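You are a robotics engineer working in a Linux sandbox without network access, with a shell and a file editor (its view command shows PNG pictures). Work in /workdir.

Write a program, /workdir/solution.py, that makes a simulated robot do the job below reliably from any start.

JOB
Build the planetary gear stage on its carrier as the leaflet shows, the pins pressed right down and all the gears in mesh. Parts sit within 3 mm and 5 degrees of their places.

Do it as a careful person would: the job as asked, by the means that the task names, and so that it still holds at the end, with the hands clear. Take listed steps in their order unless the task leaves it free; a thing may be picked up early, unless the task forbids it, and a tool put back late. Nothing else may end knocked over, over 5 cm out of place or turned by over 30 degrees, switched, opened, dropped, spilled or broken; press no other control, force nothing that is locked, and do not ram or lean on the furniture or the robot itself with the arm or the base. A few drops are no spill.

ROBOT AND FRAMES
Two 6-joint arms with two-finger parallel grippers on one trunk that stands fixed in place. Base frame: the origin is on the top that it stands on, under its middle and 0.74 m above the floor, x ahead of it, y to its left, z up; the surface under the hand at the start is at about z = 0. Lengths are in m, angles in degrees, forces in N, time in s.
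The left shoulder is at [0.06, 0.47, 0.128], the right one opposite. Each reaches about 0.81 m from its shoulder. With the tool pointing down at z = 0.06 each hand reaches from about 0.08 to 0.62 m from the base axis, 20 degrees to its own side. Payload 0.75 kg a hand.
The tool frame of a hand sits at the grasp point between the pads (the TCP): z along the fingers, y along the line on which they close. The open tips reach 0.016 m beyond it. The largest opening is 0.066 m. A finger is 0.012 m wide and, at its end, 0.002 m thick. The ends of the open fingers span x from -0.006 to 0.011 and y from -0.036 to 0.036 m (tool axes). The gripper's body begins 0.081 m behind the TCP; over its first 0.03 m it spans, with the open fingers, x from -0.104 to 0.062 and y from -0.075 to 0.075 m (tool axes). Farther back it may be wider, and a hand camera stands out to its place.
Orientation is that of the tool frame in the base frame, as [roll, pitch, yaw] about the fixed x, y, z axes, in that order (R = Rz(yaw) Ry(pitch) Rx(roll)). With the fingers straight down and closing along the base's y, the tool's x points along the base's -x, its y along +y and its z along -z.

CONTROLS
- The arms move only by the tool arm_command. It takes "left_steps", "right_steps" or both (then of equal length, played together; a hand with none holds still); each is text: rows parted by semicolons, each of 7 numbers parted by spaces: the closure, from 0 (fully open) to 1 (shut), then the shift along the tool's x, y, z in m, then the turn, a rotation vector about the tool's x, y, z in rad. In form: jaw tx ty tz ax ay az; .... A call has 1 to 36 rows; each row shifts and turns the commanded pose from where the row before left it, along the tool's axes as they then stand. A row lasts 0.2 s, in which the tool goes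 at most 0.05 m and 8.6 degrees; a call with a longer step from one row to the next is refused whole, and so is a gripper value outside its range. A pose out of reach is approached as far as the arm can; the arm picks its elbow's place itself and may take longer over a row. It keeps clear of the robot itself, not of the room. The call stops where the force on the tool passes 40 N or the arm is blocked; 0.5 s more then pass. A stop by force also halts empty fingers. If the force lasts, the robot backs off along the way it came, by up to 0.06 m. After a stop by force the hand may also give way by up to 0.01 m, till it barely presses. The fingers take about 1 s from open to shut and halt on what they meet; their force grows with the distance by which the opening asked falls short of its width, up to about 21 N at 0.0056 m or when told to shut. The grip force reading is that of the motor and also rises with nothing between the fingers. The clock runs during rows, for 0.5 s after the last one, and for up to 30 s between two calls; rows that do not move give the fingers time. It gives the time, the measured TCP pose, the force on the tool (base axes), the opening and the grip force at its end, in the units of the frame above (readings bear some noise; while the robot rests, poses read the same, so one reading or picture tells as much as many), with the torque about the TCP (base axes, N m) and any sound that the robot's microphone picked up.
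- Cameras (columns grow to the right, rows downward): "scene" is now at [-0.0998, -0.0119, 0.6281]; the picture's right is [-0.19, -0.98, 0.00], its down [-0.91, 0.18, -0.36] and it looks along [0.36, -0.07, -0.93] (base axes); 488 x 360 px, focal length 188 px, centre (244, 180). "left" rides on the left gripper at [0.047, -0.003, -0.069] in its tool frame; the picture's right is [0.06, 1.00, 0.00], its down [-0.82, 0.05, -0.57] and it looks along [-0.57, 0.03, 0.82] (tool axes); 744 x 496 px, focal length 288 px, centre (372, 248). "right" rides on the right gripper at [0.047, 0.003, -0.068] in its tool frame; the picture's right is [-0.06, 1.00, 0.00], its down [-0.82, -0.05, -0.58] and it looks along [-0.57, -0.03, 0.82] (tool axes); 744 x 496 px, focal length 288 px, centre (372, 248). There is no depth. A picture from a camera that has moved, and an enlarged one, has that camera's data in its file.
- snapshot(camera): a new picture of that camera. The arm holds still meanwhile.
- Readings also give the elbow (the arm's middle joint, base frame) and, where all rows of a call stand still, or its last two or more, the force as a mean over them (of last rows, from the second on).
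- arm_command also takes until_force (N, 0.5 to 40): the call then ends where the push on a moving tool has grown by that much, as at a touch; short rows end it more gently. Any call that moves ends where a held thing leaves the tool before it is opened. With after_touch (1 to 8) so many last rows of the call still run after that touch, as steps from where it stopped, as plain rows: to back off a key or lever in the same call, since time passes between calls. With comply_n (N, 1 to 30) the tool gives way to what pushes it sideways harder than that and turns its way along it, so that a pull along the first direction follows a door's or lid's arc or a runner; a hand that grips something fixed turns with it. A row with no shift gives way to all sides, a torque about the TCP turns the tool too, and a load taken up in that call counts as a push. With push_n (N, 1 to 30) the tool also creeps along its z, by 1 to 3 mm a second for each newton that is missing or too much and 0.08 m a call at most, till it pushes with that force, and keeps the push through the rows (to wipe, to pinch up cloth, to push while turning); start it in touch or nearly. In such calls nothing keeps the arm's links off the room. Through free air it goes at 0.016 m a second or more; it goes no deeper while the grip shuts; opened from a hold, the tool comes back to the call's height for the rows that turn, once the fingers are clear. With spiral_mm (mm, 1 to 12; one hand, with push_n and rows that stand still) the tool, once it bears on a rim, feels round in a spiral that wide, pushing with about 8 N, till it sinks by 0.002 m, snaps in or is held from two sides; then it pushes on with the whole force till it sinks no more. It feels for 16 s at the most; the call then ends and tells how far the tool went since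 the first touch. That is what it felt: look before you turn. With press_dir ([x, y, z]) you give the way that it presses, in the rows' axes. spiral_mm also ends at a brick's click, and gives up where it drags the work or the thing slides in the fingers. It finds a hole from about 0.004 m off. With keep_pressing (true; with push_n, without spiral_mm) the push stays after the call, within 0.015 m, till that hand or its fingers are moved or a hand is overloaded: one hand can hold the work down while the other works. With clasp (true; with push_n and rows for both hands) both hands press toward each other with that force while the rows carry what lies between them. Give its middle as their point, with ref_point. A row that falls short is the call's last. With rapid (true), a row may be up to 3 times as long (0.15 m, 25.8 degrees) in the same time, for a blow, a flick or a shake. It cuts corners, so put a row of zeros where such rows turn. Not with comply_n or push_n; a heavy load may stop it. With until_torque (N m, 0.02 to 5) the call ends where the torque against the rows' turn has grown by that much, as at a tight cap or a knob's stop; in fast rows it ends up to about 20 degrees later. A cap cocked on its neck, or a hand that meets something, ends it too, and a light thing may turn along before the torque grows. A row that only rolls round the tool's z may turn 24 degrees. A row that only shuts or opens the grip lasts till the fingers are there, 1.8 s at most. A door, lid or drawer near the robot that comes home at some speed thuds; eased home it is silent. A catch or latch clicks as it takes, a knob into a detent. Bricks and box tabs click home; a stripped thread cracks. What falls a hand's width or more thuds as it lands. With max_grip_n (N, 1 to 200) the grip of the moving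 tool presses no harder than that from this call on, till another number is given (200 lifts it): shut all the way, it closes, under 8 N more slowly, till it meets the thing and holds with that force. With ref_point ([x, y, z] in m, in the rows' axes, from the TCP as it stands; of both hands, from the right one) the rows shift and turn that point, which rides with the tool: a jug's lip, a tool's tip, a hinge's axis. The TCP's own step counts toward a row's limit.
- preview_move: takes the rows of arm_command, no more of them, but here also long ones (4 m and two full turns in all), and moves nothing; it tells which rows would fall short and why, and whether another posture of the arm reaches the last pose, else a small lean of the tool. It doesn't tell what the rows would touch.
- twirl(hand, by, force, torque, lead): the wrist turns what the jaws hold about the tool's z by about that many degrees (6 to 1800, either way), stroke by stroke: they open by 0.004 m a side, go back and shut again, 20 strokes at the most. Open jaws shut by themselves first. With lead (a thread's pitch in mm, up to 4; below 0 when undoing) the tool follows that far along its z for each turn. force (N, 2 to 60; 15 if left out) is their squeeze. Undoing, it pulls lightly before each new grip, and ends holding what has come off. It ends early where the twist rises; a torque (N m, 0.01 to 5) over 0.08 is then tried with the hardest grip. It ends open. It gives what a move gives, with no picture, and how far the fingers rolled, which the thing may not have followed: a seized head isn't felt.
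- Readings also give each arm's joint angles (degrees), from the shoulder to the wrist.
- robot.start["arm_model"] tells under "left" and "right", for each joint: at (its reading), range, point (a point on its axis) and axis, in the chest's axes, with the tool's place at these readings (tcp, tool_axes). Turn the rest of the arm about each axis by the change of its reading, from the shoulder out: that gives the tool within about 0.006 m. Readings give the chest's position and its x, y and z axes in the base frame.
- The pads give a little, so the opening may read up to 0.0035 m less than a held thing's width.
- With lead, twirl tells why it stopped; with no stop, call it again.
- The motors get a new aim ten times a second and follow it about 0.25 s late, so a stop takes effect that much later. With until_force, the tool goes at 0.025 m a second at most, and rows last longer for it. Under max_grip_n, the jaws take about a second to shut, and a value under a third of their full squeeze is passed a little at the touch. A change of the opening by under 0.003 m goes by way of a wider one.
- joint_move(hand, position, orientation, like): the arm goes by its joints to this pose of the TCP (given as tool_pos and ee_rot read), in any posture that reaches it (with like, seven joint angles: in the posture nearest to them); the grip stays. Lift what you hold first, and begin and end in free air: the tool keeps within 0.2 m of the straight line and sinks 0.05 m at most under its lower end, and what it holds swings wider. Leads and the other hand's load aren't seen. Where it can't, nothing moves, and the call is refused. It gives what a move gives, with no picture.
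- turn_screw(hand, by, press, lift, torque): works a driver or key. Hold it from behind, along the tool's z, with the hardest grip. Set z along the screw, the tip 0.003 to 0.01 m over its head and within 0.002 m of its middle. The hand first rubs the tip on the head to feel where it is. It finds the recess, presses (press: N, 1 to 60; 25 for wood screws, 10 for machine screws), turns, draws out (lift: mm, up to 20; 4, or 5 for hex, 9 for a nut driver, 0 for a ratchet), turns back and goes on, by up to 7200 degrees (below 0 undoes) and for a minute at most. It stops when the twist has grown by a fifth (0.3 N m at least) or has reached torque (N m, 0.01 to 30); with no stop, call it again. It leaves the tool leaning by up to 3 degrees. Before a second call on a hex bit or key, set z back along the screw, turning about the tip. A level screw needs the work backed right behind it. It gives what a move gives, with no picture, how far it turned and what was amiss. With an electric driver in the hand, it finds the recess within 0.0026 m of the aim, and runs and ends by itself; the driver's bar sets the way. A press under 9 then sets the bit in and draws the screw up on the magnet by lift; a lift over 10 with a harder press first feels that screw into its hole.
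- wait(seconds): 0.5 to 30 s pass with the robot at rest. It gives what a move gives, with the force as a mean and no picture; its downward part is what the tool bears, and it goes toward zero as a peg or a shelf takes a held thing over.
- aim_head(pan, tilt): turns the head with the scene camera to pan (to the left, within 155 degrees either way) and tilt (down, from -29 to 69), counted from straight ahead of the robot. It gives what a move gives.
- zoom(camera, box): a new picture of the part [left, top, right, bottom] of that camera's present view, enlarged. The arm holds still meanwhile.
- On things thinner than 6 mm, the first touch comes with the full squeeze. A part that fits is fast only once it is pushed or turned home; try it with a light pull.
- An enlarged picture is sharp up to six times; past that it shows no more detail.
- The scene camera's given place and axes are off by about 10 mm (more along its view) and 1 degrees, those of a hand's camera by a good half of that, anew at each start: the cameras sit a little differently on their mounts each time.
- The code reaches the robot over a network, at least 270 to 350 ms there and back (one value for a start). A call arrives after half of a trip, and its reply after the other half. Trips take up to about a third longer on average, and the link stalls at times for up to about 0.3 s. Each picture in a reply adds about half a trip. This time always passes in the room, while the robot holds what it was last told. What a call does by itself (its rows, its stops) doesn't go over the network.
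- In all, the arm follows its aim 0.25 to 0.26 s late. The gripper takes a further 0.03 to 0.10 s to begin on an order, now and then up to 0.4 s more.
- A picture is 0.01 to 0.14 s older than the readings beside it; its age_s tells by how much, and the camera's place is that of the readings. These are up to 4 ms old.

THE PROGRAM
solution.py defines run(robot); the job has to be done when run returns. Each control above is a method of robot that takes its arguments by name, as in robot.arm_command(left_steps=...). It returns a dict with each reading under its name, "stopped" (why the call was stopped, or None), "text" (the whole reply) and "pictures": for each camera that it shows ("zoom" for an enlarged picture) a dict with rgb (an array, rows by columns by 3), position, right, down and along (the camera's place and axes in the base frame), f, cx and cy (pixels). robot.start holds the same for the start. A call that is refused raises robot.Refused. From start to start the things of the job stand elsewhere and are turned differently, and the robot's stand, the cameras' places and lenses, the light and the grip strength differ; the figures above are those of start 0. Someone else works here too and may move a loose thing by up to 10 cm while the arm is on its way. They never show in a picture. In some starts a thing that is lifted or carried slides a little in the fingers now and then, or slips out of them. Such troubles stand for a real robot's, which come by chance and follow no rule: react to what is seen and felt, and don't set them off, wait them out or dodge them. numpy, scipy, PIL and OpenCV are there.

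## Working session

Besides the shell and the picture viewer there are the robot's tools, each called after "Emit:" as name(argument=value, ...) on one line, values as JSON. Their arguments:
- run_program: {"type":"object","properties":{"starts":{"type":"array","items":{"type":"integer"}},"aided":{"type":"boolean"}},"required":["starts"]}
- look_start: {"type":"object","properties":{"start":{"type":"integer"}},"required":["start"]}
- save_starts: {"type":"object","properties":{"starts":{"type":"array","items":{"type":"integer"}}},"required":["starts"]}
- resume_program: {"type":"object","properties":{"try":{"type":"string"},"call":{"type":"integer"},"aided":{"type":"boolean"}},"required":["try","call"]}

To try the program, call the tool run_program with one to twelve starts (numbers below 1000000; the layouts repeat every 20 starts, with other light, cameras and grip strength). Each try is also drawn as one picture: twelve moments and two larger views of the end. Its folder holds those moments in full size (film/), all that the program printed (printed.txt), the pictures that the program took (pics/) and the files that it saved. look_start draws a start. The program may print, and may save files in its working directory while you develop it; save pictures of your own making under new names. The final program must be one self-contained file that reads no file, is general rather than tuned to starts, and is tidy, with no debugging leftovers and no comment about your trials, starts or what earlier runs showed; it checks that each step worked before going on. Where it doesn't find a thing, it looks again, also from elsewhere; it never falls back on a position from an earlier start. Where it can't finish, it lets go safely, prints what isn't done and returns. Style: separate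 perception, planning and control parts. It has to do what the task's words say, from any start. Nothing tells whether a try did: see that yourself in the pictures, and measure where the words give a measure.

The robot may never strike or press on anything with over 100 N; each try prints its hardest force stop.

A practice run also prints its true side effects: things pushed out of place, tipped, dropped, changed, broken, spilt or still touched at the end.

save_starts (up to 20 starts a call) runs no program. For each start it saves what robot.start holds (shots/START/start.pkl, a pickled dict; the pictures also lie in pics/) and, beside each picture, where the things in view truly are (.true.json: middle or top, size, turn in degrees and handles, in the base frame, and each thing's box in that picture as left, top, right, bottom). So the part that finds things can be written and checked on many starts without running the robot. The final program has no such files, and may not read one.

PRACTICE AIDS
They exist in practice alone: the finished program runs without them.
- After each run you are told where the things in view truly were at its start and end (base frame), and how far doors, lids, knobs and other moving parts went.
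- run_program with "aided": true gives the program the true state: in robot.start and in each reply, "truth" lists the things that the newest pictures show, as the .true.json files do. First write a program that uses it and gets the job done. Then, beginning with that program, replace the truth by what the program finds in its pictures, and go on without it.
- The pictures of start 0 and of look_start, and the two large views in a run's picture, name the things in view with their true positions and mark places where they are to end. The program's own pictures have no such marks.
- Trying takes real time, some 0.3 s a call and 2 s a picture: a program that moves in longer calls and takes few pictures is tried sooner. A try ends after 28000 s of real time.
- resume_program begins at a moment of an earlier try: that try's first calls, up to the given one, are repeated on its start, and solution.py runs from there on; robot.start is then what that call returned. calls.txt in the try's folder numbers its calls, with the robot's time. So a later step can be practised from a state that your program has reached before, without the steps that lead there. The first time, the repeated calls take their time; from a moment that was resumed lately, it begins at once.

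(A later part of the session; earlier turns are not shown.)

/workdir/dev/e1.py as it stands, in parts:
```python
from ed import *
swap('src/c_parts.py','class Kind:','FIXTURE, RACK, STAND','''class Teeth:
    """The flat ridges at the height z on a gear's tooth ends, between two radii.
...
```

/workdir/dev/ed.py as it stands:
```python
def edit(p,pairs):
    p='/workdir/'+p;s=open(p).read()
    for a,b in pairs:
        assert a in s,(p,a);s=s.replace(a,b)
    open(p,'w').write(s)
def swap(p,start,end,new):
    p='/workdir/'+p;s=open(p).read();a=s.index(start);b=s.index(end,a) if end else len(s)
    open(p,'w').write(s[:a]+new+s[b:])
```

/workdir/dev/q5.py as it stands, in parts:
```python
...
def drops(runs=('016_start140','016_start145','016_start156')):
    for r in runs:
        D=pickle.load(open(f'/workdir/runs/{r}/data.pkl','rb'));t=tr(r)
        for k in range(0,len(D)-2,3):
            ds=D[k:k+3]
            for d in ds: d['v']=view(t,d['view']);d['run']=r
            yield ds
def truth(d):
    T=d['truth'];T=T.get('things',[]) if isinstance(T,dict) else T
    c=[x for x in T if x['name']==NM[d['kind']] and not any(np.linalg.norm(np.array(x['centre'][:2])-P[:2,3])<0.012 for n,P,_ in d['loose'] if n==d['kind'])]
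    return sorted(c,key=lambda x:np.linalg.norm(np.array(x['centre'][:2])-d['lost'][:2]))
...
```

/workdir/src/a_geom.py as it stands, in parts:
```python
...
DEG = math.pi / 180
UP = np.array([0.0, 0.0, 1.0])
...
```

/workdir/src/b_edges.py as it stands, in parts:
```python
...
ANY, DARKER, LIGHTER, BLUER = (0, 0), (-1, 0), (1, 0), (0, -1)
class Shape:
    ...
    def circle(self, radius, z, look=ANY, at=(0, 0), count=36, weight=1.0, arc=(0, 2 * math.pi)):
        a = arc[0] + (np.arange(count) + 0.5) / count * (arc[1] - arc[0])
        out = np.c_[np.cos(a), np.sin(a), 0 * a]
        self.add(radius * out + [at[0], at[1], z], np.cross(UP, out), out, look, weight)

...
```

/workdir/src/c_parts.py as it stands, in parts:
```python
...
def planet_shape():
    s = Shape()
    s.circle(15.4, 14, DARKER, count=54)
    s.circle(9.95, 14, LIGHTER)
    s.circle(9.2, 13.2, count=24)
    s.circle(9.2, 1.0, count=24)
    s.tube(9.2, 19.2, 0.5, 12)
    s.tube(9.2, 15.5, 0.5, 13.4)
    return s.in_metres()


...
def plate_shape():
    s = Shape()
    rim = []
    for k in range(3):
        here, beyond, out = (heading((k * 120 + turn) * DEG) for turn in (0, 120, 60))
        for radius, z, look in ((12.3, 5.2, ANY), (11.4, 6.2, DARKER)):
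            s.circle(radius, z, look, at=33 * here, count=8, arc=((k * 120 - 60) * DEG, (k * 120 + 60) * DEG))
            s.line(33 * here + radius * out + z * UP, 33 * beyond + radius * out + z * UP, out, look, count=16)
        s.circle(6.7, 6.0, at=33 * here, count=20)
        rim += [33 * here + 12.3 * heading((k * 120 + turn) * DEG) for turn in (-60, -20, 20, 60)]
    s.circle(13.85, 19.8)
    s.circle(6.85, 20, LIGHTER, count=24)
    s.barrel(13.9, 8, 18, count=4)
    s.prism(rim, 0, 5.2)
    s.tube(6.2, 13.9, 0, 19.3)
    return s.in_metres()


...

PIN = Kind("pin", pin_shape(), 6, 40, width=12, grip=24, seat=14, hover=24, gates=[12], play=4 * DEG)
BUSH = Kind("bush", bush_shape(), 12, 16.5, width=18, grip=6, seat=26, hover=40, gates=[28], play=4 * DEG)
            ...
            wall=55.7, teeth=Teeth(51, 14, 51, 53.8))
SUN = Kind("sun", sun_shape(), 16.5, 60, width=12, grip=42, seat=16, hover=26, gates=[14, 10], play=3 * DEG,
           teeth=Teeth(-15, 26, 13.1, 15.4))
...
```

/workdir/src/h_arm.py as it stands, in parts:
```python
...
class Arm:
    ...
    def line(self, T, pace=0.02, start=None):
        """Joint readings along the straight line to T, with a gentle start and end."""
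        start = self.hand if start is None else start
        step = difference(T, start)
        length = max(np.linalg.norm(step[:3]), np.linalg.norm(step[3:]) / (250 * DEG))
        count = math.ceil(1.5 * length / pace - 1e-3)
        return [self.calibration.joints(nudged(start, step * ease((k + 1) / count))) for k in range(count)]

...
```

```bash
cd /workdir; cat dev/sm.py dev/lg.sh dev/reg.py dev/ba2.py dev/q5.py dev/dry.py dev/scn.py dev/t_scene.py; ls runs | tail -5; ls runs/016* | head; ls runs/016*/* | head -30
```

```text
import re,glob,sys
# one letter per action: s sight, D dip(short mm), W wriggle(short), L lower(short)
for f in sorted(glob.glob('/workdir/runs/%s*/log.txt'%sys.argv[1])):
    out=f.split('/')[-2][4:]+':';kinds=sys.argv[2].split(',') if len(sys.argv)>2 else None;on=True
    for l in open(f):
        l=l.replace('array','')
        m=re.search(r"install \('(\w+)'",l)
        if m:
            on=not kinds or m[1] in kinds
            if on: out+=' |'+m[1][:3]+' '
        if not on: continue
        m=re.search(r'(dip|wriggle|lower) -> \((\w+), \(\[(.*?)\]',l)
        if m: out+='%s%.0f'%(m[1][0].upper(),float(m[3].split(',')[2]))
        if '_sight_work ->' in l: out+='s'
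        if 'heard: snap' in l: out+='!'
        if ' press ' in l: out+='P'
        if 'left the tool' in l and 'STOPPED' in l: out+='[LOST]'
        elif 'STOPPED' in l: out+='[STOP]'
        if 'install TROUBLE' in l: out+='[%s]'%l.split('TROUBLE')[1].strip()[4:30]
    print(out)
#!/bin/bash
# lg.sh run pattern before after
grep -m${5:-1} -B$3 -A$4 -E "$2" /workdir/runs/$1/log.txt | sed 's/array//g; s/  */ /g; s/[()]//g' | cut -c1-${W:-150}
# re-runs recorded fits with a changed shape
from ba2 import *
import copy
RUNS=[os.path.basename(p) for p in sorted(glob.glob('/workdir/runs/015_*'))]
def recorded(name,runs=RUNS):
    for r in runs:
        t=tr(r);seen=set()
        for i,f in enumerate(t['fits']):
            if isinstance(f['members'][0][0],str) and f['members'][0][0]==name and f['view'] not in seen:
                seen.add(f['view']);yield r,i,t,f
def anyshape(s,which=None):
    s=copy.deepcopy(s);s.samples[:,9:11]=0;return s
def test(name,variants,every=1):
    R=[[] for _ in variants];rng=np.random.default_rng(0)
    for r,i,t,f in list(recorded(name))[::every]:
        if f['score']<0.1: continue
        m,b=unpack(f);v=view(t,f['view']);held=f['camera'][2,3]<0
        a=rng.uniform(0,6.28);off=nudged(f['T'],np.r_[heading(a)*0.014,0,0,0])
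        for k,sh in enumerate(variants):
            mm=[(sh,m[0][1])]+m[1:]
            x=fit_shapes([v],f['camera'],mm,f['guess'],f['cov'],b,**f['k'])
            w=fit_shapes([v],f['camera'],mm,off,spread(0.5*MM,1*DEG),b)
            d=difference(x.T@m[0][1],f['T']@m[0][1]);R[k].append([held,x.score,w.score,np.linalg.norm(d[:3])*1e3,np.linalg.norm(d[3:5])/DEG,int(r[9:]),i])
    for k,x in enumerate(R):
        x=np.array(x)
        for h in(0,1):
            y=x[x[:,0]==h]
            if len(y): print(name,k,'held' if h else 'free',len(y),'score',np.percentile(y[:,1],[0,10,50]),'wrong',np.percentile(y[:,2],[50,90,100]),'d',np.percentile(y[:,3],[50,90,100]),'tilt',np.percentile(y[:,4],[90,100]),y[y[:,3].argmax(),5:],y[y[:,1].argmin(),5:])
if __name__=='__main__':
    for n in sys.argv[1:]: test(n,[SH[n],anyshape(SH[n])])
from ov import *
import ba as B
np.set_printoptions(precision=2,suppress=True,linewidth=220)
RUNS=['011_start1','011_start2','012_start1','012_start3','012_start4']
TR={}
def tr(r):
    if r not in TR: TR[r]=trace(r+'/../'+r)
    return TR[r]
def data(name,runs=RUNS,held=None,every=1):
    out=[]
    for r in runs:
        t=tr(r)
        for i,f in enumerate(t['fits']):
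            if f['members'][0][0]==name and len(f['members'])==1 and isinstance(name,str):
                ish=abs(f['camera'][0,3]-0.047)<0.012 and f['camera'][2,3]<0
                if held is not None and ish!=held: continue
                m,b=unpack(f);T=f['T']@m[0][1]
                out.append(dict(v=[view(t,f['view'])],cam=f['camera'],T=T,G=T,blockers=b,id=(r,i),held=ish))
    return out[::every]
def show(D,sh,out='m',cols=3,size=620,blk=True):
    ims=[]
    for d in D:
        v=d['v'][-1];im=draw(g,v,d['cam'],[(sh,d['T'])],d['blockers'] if blk else (),sc=3,crop=12)
        s=size/max(im.shape[:2]);ims.append(cv2.resize(im,None,fx=s,fy=s,interpolation=cv2.INTER_AREA))
    mont(ims,out=f'/workdir/pics/{out}.png',cols=cols)
def overlay(v,cam,placed,blockers=(),size=900,box=None,margin=12,col=(255,0,0)):
    back=inverse(cam)
    o=Outline(v,[(s,back@T) for s,T in placed],[(s,back@T,m) for s,T,m in blockers])
    if box is None:
        lo=np.maximum(o.pixels.min(0)-margin,0).astype(int);hi=np.minimum(o.pixels.max(0)+margin,v.size).astype(int)
    else: lo,hi=np.array(box[:2]),np.array(box[2:])
    sc=size/max(hi-lo);img=cv2.resize(v.rgb[lo[1]:hi[1],lo[0]:hi[0]],None,fx=sc,fy=sc,interpolation=cv2.INTER_CUBIC)
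    for p,n in zip(o.pixels,o.normals):
        q=(p-lo+0.5)*sc-0.5;t=np.array([n[1],-n[0]])*2
        cv2.line(img,tuple(int(x*16) for x in q-t),tuple(int(x*16) for x in q+t),col,1,cv2.LINE_AA,4)
    return img
def show(D,sh,out='m',cols=3,size=620):
    mont([overlay(d['v'][-1],d['cam'],[(sh,d['T'])],d['blockers'],size) for d in D],out=f'/workdir/pics/{out}.png',cols=cols)
def fitview(r,i,**k):
    t=tr(r);f=t['fits'][i];m,b=unpack(f)
    return overlay(view(t,f['view']),f['camera'],[(s,f['T']@T) for s,T in m],b,**k)
from ba2 import *
NM={'pin':'planet pin','bush':'flanged bronze bush','planet':'planet gear','sun':'sun gear shaft','plate':'carrier plate','ring':'ring gear'}
def drops(runs=('016_start140','016_start145','016_start156')):
    for r in runs:
        D=pickle.load(open(f'/workdir/runs/{r}/data.pkl','rb'));t=tr(r)
        for k in range(0,len(D)-2,3):
            ds=D[k:k+3]
            for d in ds: d['v']=view(t,d['view']);d['run']=r
            yield ds
def truth(d):
    T=d['truth'];T=T.get('things',[]) if isinstance(T,dict) else T
    c=[x for x in T if x['name']==NM[d['kind']] and not any(np.linalg.norm(np.array(x['centre'][:2])-P[:2,3])<0.012 for n,P,_ in d['loose'] if n==d['kind'])]
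    return sorted(c,key=lambda x:np.linalg.norm(np.array(x['centre'][:2])-d['lost'][:2]))
if __name__=='__main__':
    ims=[];lab=[]
    for ds in drops():
        d=ds[1];c=truth(d)
        if not c: continue
        p=d['v'].pixels(carry(inverse(d['camera']),c[0]['centre']));s=230 if d['kind'] in('ring','plate') else 110
        M=np.array([[150/s,0,150-p[0]*150/s],[0,150/s,150-p[1]*150/s]]);ims.append(cv2.warpAffine(d['v'].rgb,M,(300,300),flags=cv2.INTER_CUBIC));lab.append('%d %s %s'%(len(lab),d['kind'],c[0].get('tilt')))
    print(c[0]);mont(ims,cols=6,labels=lab)
# kinematic dry run of the planner on the true layouts
from lib import *
import json
g=load('a_','b_','c_','d_','e_','f_','g_','h_','i_','j_');globals().update(g)
np.set_printoptions(precision=2,suppress=True,linewidth=220)
NAMES={'flanged bronze bush':BUSH,'planet gear':PLANET,'ring gear':RING,'carrier plate':PLATE}
def world(n,rng):
    class R: start=pickle.load(open(f'/workdir/shots/{n}/start.pkl','rb'));Refused=Exception
    job=Job(R);W=pickle.load(open('/workdir/dev/layouts.pkl','rb'))[n];b=job.bench
    b.fixture,b.rack=W['fixture'],W['rack'];b.card.__dict__.update(W['card']);b.loose=[Part({k.name:k for k in(PIN,BUSH,PLANET,RING,SUN,PLATE)}[k],T,r) for k,T,r in W['loose']]
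    for w in job.workers:
        a=w.arm;a.calibration.values[:6]=rng.normal(0,[1,1,1,1.5,2,3])*DEG;a.calibration.sightings=[0]*3
        def follow(path,push=None,a=a):
            if len(path): a.q=path[-1]
            return True
        a.follow=follow
    return job
if __name__=='__main__':
  for n in map(int,sys.argv[2:]) if sys.argv[2:] else range(20):
    rng=np.random.default_rng(n+100*int(sys.argv[1]));job=world(n,rng);line='%d:'%n;t0=time.time()
    try:
        for w in job.workers: w.park()
        for kind,home in stage_plan(job.bench.fixture):
            arm,part,G=job.planner.choose_grasp([w.arm for w in job.workers],[p for p in job.bench.loose if p.kind is kind],home)
            if arm is None: raise Trouble('no grasp '+kind.name)
            w=[w for w in job.workers if w.arm is arm][0];job.take_turn(w);arm.width=kind.opening
            w.travel(raised(part.T@G,0.06));c0=job.planner.costs(arm,[part.T@G],kind.opening,0.06,part)[0]
            arm.part,arm.grip=part,nudged(inverse(G),rng.normal(0,[1,0,1,10,20,10])*MM);job.bench.loose.remove(part);arm.width=kind.width;arm.move(raised(part.T@G,0.025))
            goal=job.planner.choose_place(arm,home)
            if goal is None: raise Trouble('no place '+kind.name)
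            c1=job.planner.costs(arm,[goal],kind.width+6*MM,kind.hover,overlap=4*MM)[0]
            w.travel(raised(goal,kind.hover),10*MM);arm.part=None;part.T=home;job.bench.built.append(part)
            line+=' %s%s%.0f(%.0f,%.0f)'%(kind.name[:3],arm.name[0].upper(),180-lean(G)/DEG,c0,c1)
        for w in job.workers: w.park()
    except Trouble as t: line+=' !!! %s'%t
    print(line,'%.0fs'%(time.time()-t0),flush=True)
from lib import *
import numpy as np,cv2
def scenes():
    for i in range(100,120):
        f=glob.glob(f'/workdir/runs/*_start{i}/scene.pkl')[0]
        full,tr,pics=pickle.load(open(f,'rb'))
        th={}
        for T in [tr]+[p[2] for p in pics]:
            for t in (T if isinstance(T,list) else (T or {}).get('things',[]) if isinstance(T,dict) else []): th[(t['name'],tuple(t['centre']))]=t
        yield i,full,[p[1] for p in pics],list(th.values())
def stitch(pics,f=760):
    lo=np.min([[-p['cx']/p['f'],-p['cy']/p['f']] for p in pics],0);hi=np.max([[(p['rgb'].shape[1]-p['cx'])/p['f'],(p['rgb'].shape[0]-p['cy'])/p['f']] for p in pics],0)
    size=((hi-lo)*f).astype(int);c=-lo*f;rgb=np.zeros((size[1],size[0],3),np.uint8)
    for p in pics:
        s=f/p['f'];A=np.array([[s,0,c[0]-0.5-s*(p['cx']-0.5)],[0,s,c[1]-0.5-s*(p['cy']-0.5)]])
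        cv2.warpAffine(p['rgb'],A,tuple(size),rgb,cv2.INTER_LINEAR,cv2.BORDER_TRANSPARENT)
    return dict(pics[0],rgb=rgb,f=f,cx=c[0],cy=c[1])
if __name__=='__main__':
    ims={}
    for i,full,pics,th in scenes():
        ims[i]=stitch(pics)['rgb']
    print(len(th),th[0],ims[119].shape)
    mont([ims[i] for i in(101,104,111,116)],cols=2,sc=0.7)
    mont([ims[i] for i in ims if i not in(101,104,111,116)],cols=4,sc=0.33,out='/workdir/pics/m2.png')
from scn import scenes
from lib import *
g=load('a_','b_','c_','d_');globals().update(g)
np.set_printoptions(precision=2,suppress=True,linewidth=200)
names={BUSH:'flanged bronze bush',PLANET:'planet gear',RING:'ring gear',PLATE:'carrier plate'}
ims=[]
for i,full,pics,th in scenes():
    t0=time.time()
    o=Overview(View(stitch(pics)))
    fx=o.find([(FIXTURE,pose())],20*MM,120*DEG,2)
    rk=o.find([(RACK,pose())]+[(k.shape,pose(x)) for k,x in zip([PIN]*3+[SUN],RACK_SLOTS)],15*MM,180*DEG,2)
    sun=[t for t in th if t['name']=='sun gear shaft'][0]
    line='%d %.2f fix %.2f %s %.1f rack %s %s'%(i,o.score,fx[0].score,(fx[0].T[:2,3]*1e3).round(0),bearing(fx[0].T[:3,0])/DEG,np.array([f.score for f in rk]),((carry(rk[0].T,RACK_SLOTS[3])-sun['centre'])[:2]*1e3).round(0))
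    for k,z,n in((BUSH,8,8),(PLANET,13,8),(RING,13,3),(PLATE,5,4)):
        fs=o.find([(k.shape,pose())],z*MM,k.period,n)
        T=np.array([t['centre'][:2] for t in th if t['name']==names[k]])
        e=[np.linalg.norm(T-f.T[:2,3],axis=1).min() for f in fs]
        good=[f.score for f,d in zip(fs,e) if d<0.015];bad=[f.score for f,d in zip(fs,e) if d>=0.015]
        line+=' | %s %d %.2f/%.2f e%.0f'%(k.name,len(good),min(good+[9]),max(bad+[0]),max([d for d in e if d<0.015]+[0])*1e3)
    print(line,'%.1fs'%(time.time()-t0))
    if i in(101,111): ims.append(draw(g,o.view,o.camera,[(STAND,pose()),(RING.shape,o.find([(RING.shape,pose())],.013)[0].T)],sc=1))
mont(ims,cols=1)
015_start3
015_start5
016_start140
016_start145
016_start156
runs/016_start140:
calls.txt
data.pkl
film
film.png
log.txt
pics
printed.txt
solution.py
trace.pkl
runs/016_start140/calls.txt
runs/016_start140/data.pkl
runs/016_start140/film.png
runs/016_start140/log.txt
runs/016_start140/printed.txt
runs/016_start140/solution.py
runs/016_start140/trace.pkl
runs/016_start145/calls.txt
runs/016_start145/data.pkl
runs/016_start145/film.png
runs/016_start145/log.txt
runs/016_start145/printed.txt
runs/016_start145/solution.py
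runs/016_start145/trace.pkl
runs/016_start156/calls.txt
runs/016_start156/data.pkl
runs/016_start156/film.png
runs/016_start156/log.txt
runs/016_start156/printed.txt
runs/016_start156/solution.py
runs/016_start156/trace.pkl

runs/016_start140/film:
00_0s.png
01_21s.png
02_42s.png
03_66s.png
04_87s.png
05_110s.png
06_131s.png
```

```bash
cd /workdir/dev; cat > /tmp/e.py <<'EOF'
from ed import *
edit('src/c_parts.py',[
("s.circle(15.4, 14, DARKER, count=54)","s.circle(15.4, 14, count=54)"),
("s.circle(9.95, 14, LIGHTER)","s.circle(9.95, 14)"),
("""        for radius, z, look in ((12.3, 5.2, ANY), (11.4, 6.2, DARKER)):
            s.circle(radius, z, look, at=33 * here, count=8, arc=((k * 120 - 60) * DEG, (k * 120 + 60) * DEG))
            s.line(33 * here + radius * out + z * UP, 33 * beyond + radius * out + z * UP, out, look, count=16)""",
"""        for radius, z in ((12.3, 5.2), (11.4, 6.2)):
            s.circle(radius, z, at=33 * here, count=8, arc=((k * 120 - 60) * DEG, (k * 120 + 60) * DEG))
            s.line(33 * here + radius * out + z * UP, 33 * beyond + radius * out + z * UP, out, count=16)"""),
("s.circle(6.85, 20, LIGHTER, count=24)","s.circle(6.85, 20, count=24)"),
("width=12, grip=24, seat=14, hover=24","width=12, grip=21, seat=14, hover=30"),
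("grip=42, seat=16, hover=26","grip=42, seat=16, hover=32"),
])
EOF
python3 /tmp/e.py; cat lib.py; cat ov.py | head -40; time python3 t_scene.py
```

```text
import sys,pickle,glob,os,time
sys.path.insert(0,'/workdir/dev')
from mont import mont
def load(*names):
    g={}
    for n in names:
        f=glob.glob('/workdir/src/%s*.py'%n)[0]
        exec(compile(open(f).read(),f,'exec'),g)
    return g
def draw(g,view,camera,placed,blockers=(),sc=2,img=None,col=(255,0,0),crop=None):
    import cv2,numpy as np
    back=g['inverse'](camera)
    o=g['Outline'](view,[(s,back@T) for s,T in placed],[(s,back@T,m) for s,T,m in blockers])
    if img is None: img=cv2.resize(view.rgb,None,fx=sc,fy=sc,interpolation=cv2.INTER_CUBIC)
    for p,n in zip(o.pixels,o.normals):
        q=(p+0.5)*sc-0.5;t=np.array([n[1],-n[0]])*1.5
        cv2.line(img,tuple(int(v*16) for v in q-t),tuple(int(v*16) for v in q+t),col,1,cv2.LINE_AA,4)
    if crop is not None and len(o):
        lo=np.maximum((o.pixels.min(0)-crop)*sc,0).astype(int);hi=((o.pixels.max(0)+crop)*sc).astype(int)
        return img[lo[1]:hi[1],lo[0]:hi[0]].copy()
    return img
# usage: ov.py run fit,fit[+fit] [scale] [cols] [crop]
from lib import *
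import numpy as np,cv2
g=load('a_','b_','c_');globals().update(g)
SH={k.name:k.shape for k in(PIN,BUSH,PLANET,RING,SUN,PLATE)};SH.update(fixture=FIXTURE,rack=RACK,stand=STAND)
def shp(s):
    if isinstance(s,str): return SH[s]
    x=Shape();x.__dict__.update(s);return x
def trace(run):
    return pickle.load(open(glob.glob('/workdir/runs/%s*/trace.pkl'%run)[0],'rb'))
def view(t,n):
    p=dict(t['views'][n]);p['rgb']=cv2.imdecode(p['rgb'],1);return View(p)
def unpack(f): return [(shp(s),T) for s,T in f['members']],[(shp(s),T,m) for s,T,m in f['blockers']]
if __name__=='__main__':
    t=trace(sys.argv[1]);sc=float(sys.argv[3]) if len(sys.argv)>3 else 1;ims=[];crop=int(sys.argv[5]) if len(sys.argv)>5 else None
    for item in sys.argv[2].split(','):
        if item[0]=='v': ims.append(cv2.resize(view(t,int(item[1:])).rgb,None,fx=sc,fy=sc));continue
        img=None;ks=item.split('+')
        for j,(k,col) in enumerate(zip(ks,[(255,0,0),(0,255,0),(0,0,255),(255,255,0)])):
            f=t['fits'][int(k)];v=view(t,f['view']);m,b=unpack(f)
            img=draw(g,v,f['camera'],[(s,f['T']@T) for s,T in m],b,sc,img,col,crop if j==len(ks)-1 else None)
        ims.append(img)
    mont(ims,cols=int(sys.argv[4]) if len(sys.argv)>4 else 2,labels=sys.argv[2].split(','))
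100 0.89 fix 0.83 [149. -50.] -0.0 rack [0.73 0.46] [-1.  1.] | bush 3 0.83/0.48 e1 | planet 3 0.84/0.33 e1 | ring 1 0.80/0.32 e1 | plate 1 0.77/0.29 e10 6.0s
101 0.88 fix 0.81 [150. -50.] -0.1 rack [0.68 0.43] [-0.  1.] | bush 3 0.76/0.45 e1 | planet 3 0.81/0.33 e1 | ring 1 0.75/0.28 e0 | plate 1 0.74/0.16 e9 6.1s
102 0.89 fix 0.81 [150.  50.] 0.1 rack [0.69 0.45] [-0.  1.] | bush 3 0.78/0.51 e1 | planet 3 0.82/0.37 e1 | ring 1 0.77/0.34 e0 | plate 1 0.73/0.29 e9 6.0s
103 0.88 fix 0.81 [150. -51.] -0.0 rack [0.72 0.21] [-1.  1.] | bush 3 0.79/0.44 e1 | planet 3 0.82/0.37 e1 | ring 1 0.80/0.21 e1 | plate 1 0.75/0.29 e9 5.9s
104 0.88 fix 0.82 [150. -50.] -0.1 rack [0.71 0.46] [-1.  1.] | bush 3 0.76/0.47 e1 | planet 3 0.84/0.38 e1 | ring 1 0.74/0.28 e1 | plate 1 0.75/0.30 e10 5.7s
105 0.89 fix 0.83 [150.  50.] 0.1 rack [0.7  0.08] [-1.  0.] | bush 3 0.80/0.48 e1 | planet 3 0.85/0.36 e1 | ring 1 0.78/0.28 e1 | plate 1 0.77/0.15 e9 5.8s
106 0.88 fix 0.83 [150. -50.] -0.0 rack [0.7  0.44] [-1.  1.] | bush 3 0.81/0.46 e0 | planet 3 0.84/0.34 e1 | ring 1 0.76/0.30 e1 | plate 1 0.75/0.30 e10 5.8s
107 0.89 fix 0.82 [150. -50.] 0.0 rack [0.7  0.44] [-1.  1.] | bush 3 0.78/0.48 e1 | planet 3 0.84/0.36 e1 | ring 1 0.76/0.30 e1 | plate 1 0.76/0.23 e10 5.6s
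108 0.89 fix 0.84 [150. -49.] -0.0 rack [0.73 0.46] [-0.  1.] | bush 3 0.84/0.50 e0 | planet 3 0.86/0.38 e1 | ring 1 0.76/0.23 e1 | plate 1 0.76/0.23 e10 5.7s
109 0.89 fix 0.83 [149.  51.] 0.0 rack [0.7  0.47] [-1.  1.] | bush 3 0.84/0.46 e1 | planet 3 0.84/0.39 e1 | ring 1 0.79/0.32 e1 | plate 1 0.77/0.29 e10 5.4s
110 0.88 fix 0.82 [150.  -0.] -0.0 rack [0.69 0.45] [-1.  1.] | bush 3 0.79/0.46 e1 | planet 3 0.81/0.35 e1 | ring 1 0.74/0.29 e1 | plate 1 0.75/0.15 e10 5.8s
111 0.87 fix 0.80 [150.  49.] 0.0 rack [0.7  0.02] [-1.  0.] | bush 4 0.83/0.45 e1 | planet 3 0.80/0.34 e1 | ring 1 0.80/0.26 e0 | plate 1 0.75/0.43 e9 5.7s
112 0.89 fix 0.83 [150. -49.] -0.1 rack [0.71 0.45] [-0.  1.] | bush 3 0.84/0.48 e1 | planet 3 0.82/0.38 e2 | ring 1 0.79/0.35 e1 | plate 1 0.75/0.29 e10 5.9s
113 0.88 fix 0.83 [150.  49.] 0.0 rack [0.71 0.07] [-1. -0.] | bush 3 0.85/0.49 e1 | planet 3 0.87/0.38 e1 | ring 1 0.78/0.35 e1 | plate 1 0.77/0.14 e9 6.0s
114 0.88 fix 0.79 [150. -48.] -0.1 rack [0.68 0.42] [0. 1.] | bush 3 0.76/0.47 e2 | planet 3 0.81/0.32 e2 | ring 1 0.78/0.29 e2 | plate 1 0.73/0.28 e10 5.8s
115 0.87 fix 0.80 [150.   1.] -0.1 rack [0.68 0.44] [0. 1.] | bush 3 0.80/0.43 e2 | planet 3 0.82/0.35 e2 | ring 1 0.81/0.27 e2 | plate 1 0.73/0.28 e10 6.1s
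116 0.88 fix 0.79 [ 100. -100.] 180.0 rack [0.73 0.56] [-0. -0.] | bush 4 0.80/0.45 e1 | planet 3 0.85/0.39 e1 | ring 1 0.67/0.21 e0 | plate 1 0.73/0.32 e8 5.9s
117 0.88 fix 0.81 [149. -50.] 0.0 rack [0.69 0.43] [-1.  1.] | bush 4 0.81/0.46 e1 | planet 3 0.81/0.37 e1 | ring 1 0.79/0.35 e1 | plate 1 0.73/0.15 e10 5.7s
118 0.88 fix 0.82 [150. -52.] 0.0 rack [0.73 0.46] [-1.  0.] | bush 3 0.83/0.49 e2 | planet 3 0.80/0.38 e2 | ring 1 0.79/0.25 e2 | plate 1 0.77/0.16 e9 5.9s
119 0.89 fix 0.84 [150. -49.] -0.1 rack [0.73 0.46] [-0.  1.] | bush 3 0.84/0.49 e1 | planet 3 0.87/0.38 e1 | ring 1 0.76/0.22 e1 | plate 1 0.78/0.21 e9 5.3sTraceback (most recent call last):
  File "/tmp/e.py", line 1, in <module>
    from ed import *
ModuleNotFoundError: No module named 'ed'

real	1m58.959s
user	1m58.269s
sys	0m0.652s
```

View /workdir/runs/015_start3/film.png

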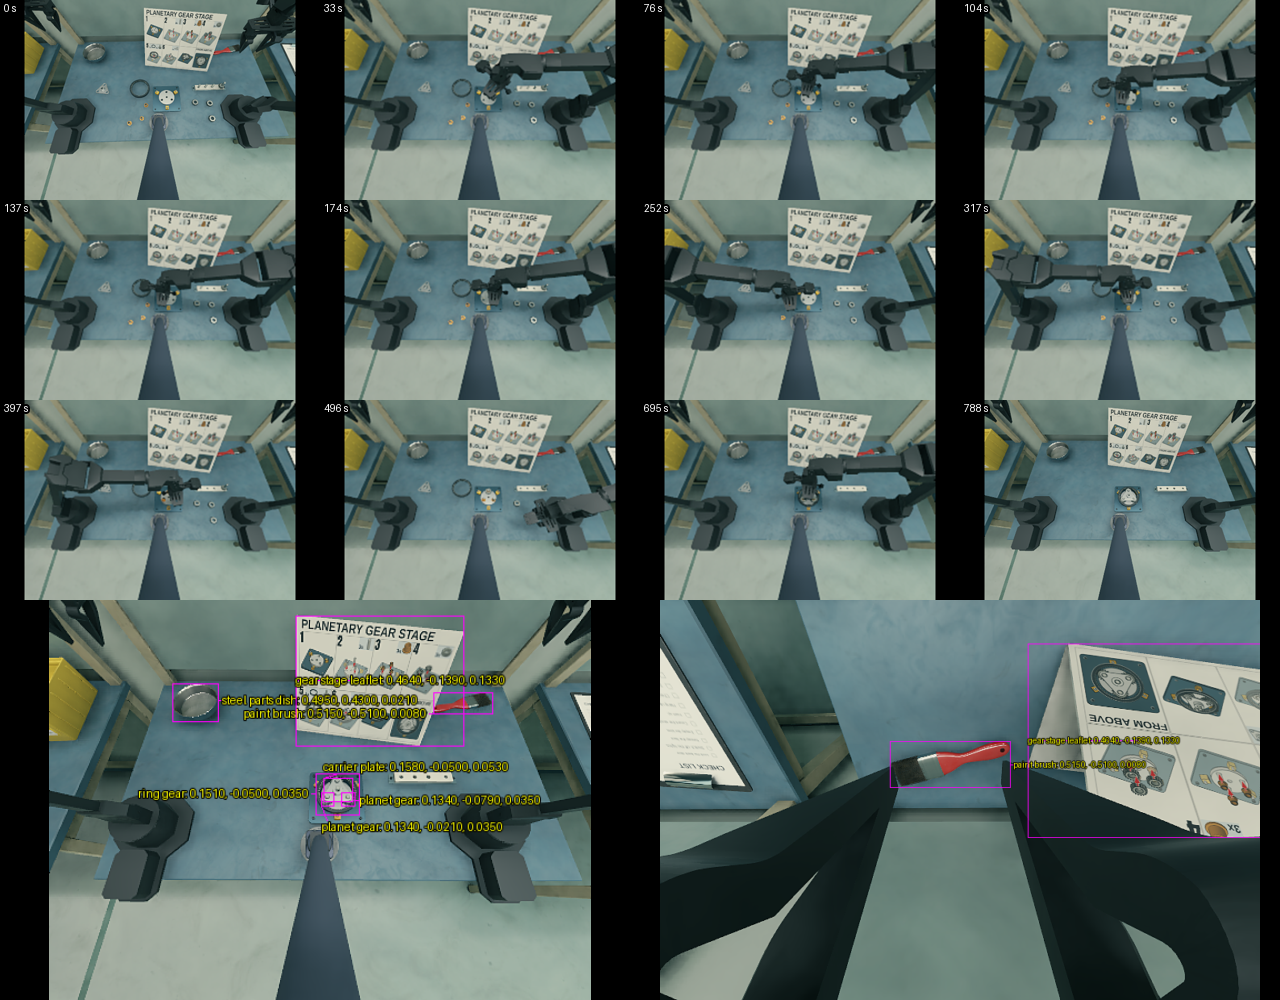

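```bash
cd /workdir/dev; PYTHONPATH=. python3 /tmp/e.py; python3 t_scene.py | sed 's/.*| planet/planet/' | awk '{printf "%s %s %s %s;  ",$2,$3,$12,$13} END{print ""}'; grep -h "fit#.* \(planet\|plate\) " /workdir/runs/015_start3/log.txt | head -3; cat /workdir/shots/0/pics/*scene.true.json | head -c 1800
```

```text
3 0.84/0.52 1 0.77/0.31;  3 0.81/0.36 1 0.74/0.25;  3 0.82/0.45 1 0.73/0.31;  3 0.82/0.53 1 0.75/0.30;  3 0.83/0.45 1 0.75/0.33;  3 0.85/0.47 1 0.77/0.23;  3 0.84/0.52 1 0.75/0.32;  3 0.84/0.47 1 0.76/0.26;  3 0.86/0.45 1 0.76/0.33;  3 0.84/0.54 1 0.77/0.33;  3 0.81/0.46 1 0.75/0.16;  3 0.80/0.54 1 0.75/0.50;  3 0.82/0.47 1 0.75/0.31;  3 0.86/0.46 1 0.78/0.16;  3 0.81/0.51 1 0.73/0.30;  3 0.82/0.52 1 0.73/0.29;  3 0.85/0.49 1 0.73/0.34;  3 0.81/0.47 1 0.74/0.16;  3 0.81/0.47 1 0.77/0.18;  3 0.87/0.45 1 0.78/0.23;  
 426.0 c187 p50   fit#111 v46 planet 0.74 n126 [ 0.83 -0.36 -1.07  0.1  -0.03  0.  ]
 428.9 c189 p51   fit#112 v47 planet 0.73 n125 [ 0.21 -0.78  0.29 -0.01  0.15 -0.  ]
 442.5 c195 p52   fit#113 v48 planet 0.68 n125 [ 0.77 -0.05 -0.07 -0.38  0.32  0.  ]
{"time_s": 0.0, "things": [{"name": "flanged bronze bush", "centre": [0.077, 0.088, 0.008], "size": [0.024, 0.024, 0.016], "yaw": -70.0, "tilt": 0, "foot_top_z": [0.0, 0.017], "box": [204, 202, 211, 209]}, {"name": "planet gear", "centre": [0.039, -0.145, 0.007], "size": [0.039, 0.039, 0.014], "yaw": -62.0, "tilt": 0, "foot_top_z": [0.0, 0.014], "box": [272, 198, 285, 210]}, {"name": "flanged bronze bush", "centre": [0.029, 0.171, 0.008], "size": [0.024, 0.024, 0.016], "yaw": -88.0, "tilt": 0, "foot_top_z": [0.0, 0.017], "box": [179, 221, 187, 228]}, {"name": "planet gear", "centre": [0.108, -0.314, 0.007], "size": [0.039, 0.039, 0.014], "yaw": -75.0, "tilt": 0, "foot_top_z": [0.0, 0.014], "box":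 [315, 171, 327, 183]}, {"name": "flanged bronze bush", "centre": [-0.023, 0.223, 0.008], "size": [0.024, 0.024, 0.016], "yaw": -67.0, "tilt": 0, "foot_top_z": [0.0, 0.017], "box": [163, 240, 172, 248]}, {"name": "planet gear", "centre": [-0.023, -0.289, 0.007], "size": [0.039, 0.039, 0.014], "yaw": -106.0, "tilt": 0, "foot_top_z": [0.0, 0.014], "box": [320, 208, 333, 221]}, {"name": "sun gear shaft", "centre": [0.215, -0.389, 0.036], "size": [0.033, 0.033, 0.06], "yaw": -90.0, "tilt": 0, "foot_top_z": [0.006, 0.066], "box": [328, 137, 339, 150]}, {"name": "carrier plate", "centre": [0.176, 0.289, 0.01], "size": [0.082, 0.074, 0.02], "yaw": -45.0, "tilt": 0, "foot_top_z": [0.0, 0.02], "box": [138, 181, 161, 202]}, {"name": "ring gear", "centre": [0.249, 0.102, 0.007], "size": [0.124, 0.124, 0.014], "yaw": -102.0, "tilt": 0, "foot_top_z": [0.0, 0.014], "box": [181, 145, 216, 177]}, {"name": "steel parts dish", "centre": [0.495, 0.43, 0.021], "size": [0.15, 0.146, 0.042], "yaw": -90.0, "tilt": 0, "foot_top_z": [0.0, 0.042], "box": [86, 99, 128, 133]}, {"name": "paint brush", "cent
```

```bash
cd /workdir/dev; python3 q5.py; python3 - <<'EOF'
from q5 import *
for k,ds in enumerate(drops()):
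    c=truth(ds[1]); print(k,ds[0]['run'][9:],ds[0]['kind'],(ds[0]['lost']*1e3).round(),[( (np.array(x['centre'])*1e3).round().tolist(),x.get('tilt')) for x in c][:2])
EOF
```

```text
{'name': 'ring gear', 'centre': [0.056, -0.156, 0.025], 'size': [0.124, 0.124, 0.014], 'yaw': 83.0, 'tilt': 18, 'foot_top_z': [-0.008, 0.058]}
0 140 pin [187. -57.  58.] [([295.0, -86.0, 6.0], 90)]
1 140 bush [97. 19. 65.] [([50.0, 71.0, 8.0], 0), ([68.0, 197.0, 8.0], 0)]
2 140 sun [ 245. -273.   56.] [([263.0, -332.0, 24.0], 45)]
3 140 planet [  56. -125.   60.] [([7.0, -170.0, 7.0], 0)]
4 140 pin [170. -72.  67.] [([295.0, -86.0, 6.0], 90), ([374.0, -117.0, 6.0], 90)]
5 140 plate [193.  60.  85.] [([204.0, 102.0, 24.0], 0)]
6 140 ring [149. -51.  58.] [([170.0, -26.0, 28.0], 11)]
7 145 pin [185.  42.  60.] [([290.0, 11.0, 6.0], 90)]
8 145 bush [127. 103.  72.] [([96.0, 145.0, 8.0], 0)]
9 145 bush [ 87. 122.  48.] [([96.0, 145.0, 8.0], 0), ([60.0, 160.0, 8.0], 0)]
10 145 sun [ 230. -115.   76.] [([347.0, -54.0, 14.0], 107)]
11 145 planet [183. -39.  86.] [([184.0, -76.0, 16.0], 31)]
12 145 pin [192.  -6.  78.] [([206.0, -43.0, 20.0], 0), ([290.0, 11.0, 6.0], 90)]
13 145 plate [155.  57.  88.] [([179.0, 91.0, 45.0], 10)]
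14 145 ring [196. 181.  58.] [([196.0, 224.0, 7.0], 0)]
15 156 pin [105. -72.  57.] [([132.0, -42.0, 16.0], 90)]
16 156 bush [  79. -120.   65.] [([102.0, -159.0, 20.0], 102)]
17 156 bush [ 194. -194.   52.] [([215.0, -282.0, 10.0], 102), ([102.0, -159.0, 20.0], 102)]
18 156 sun [133. -38.  49.] [([139.0, 72.0, 14.0], 107)]
19 156 planet [175.  24.  50.] [([202.0, 43.0, 7.0], 0)]
20 156 pin [99. 15. 69.] [([90.0, 42.0, 6.0], 90), ([132.0, -42.0, 16.0], 90)]
21 156 plate [ 116. -110.   88.] [([170.0, -158.0, 20.0], 0)]
22 156 ring [  90. -110.   56.] [([56.0, -156.0, 25.0], 18)]
```

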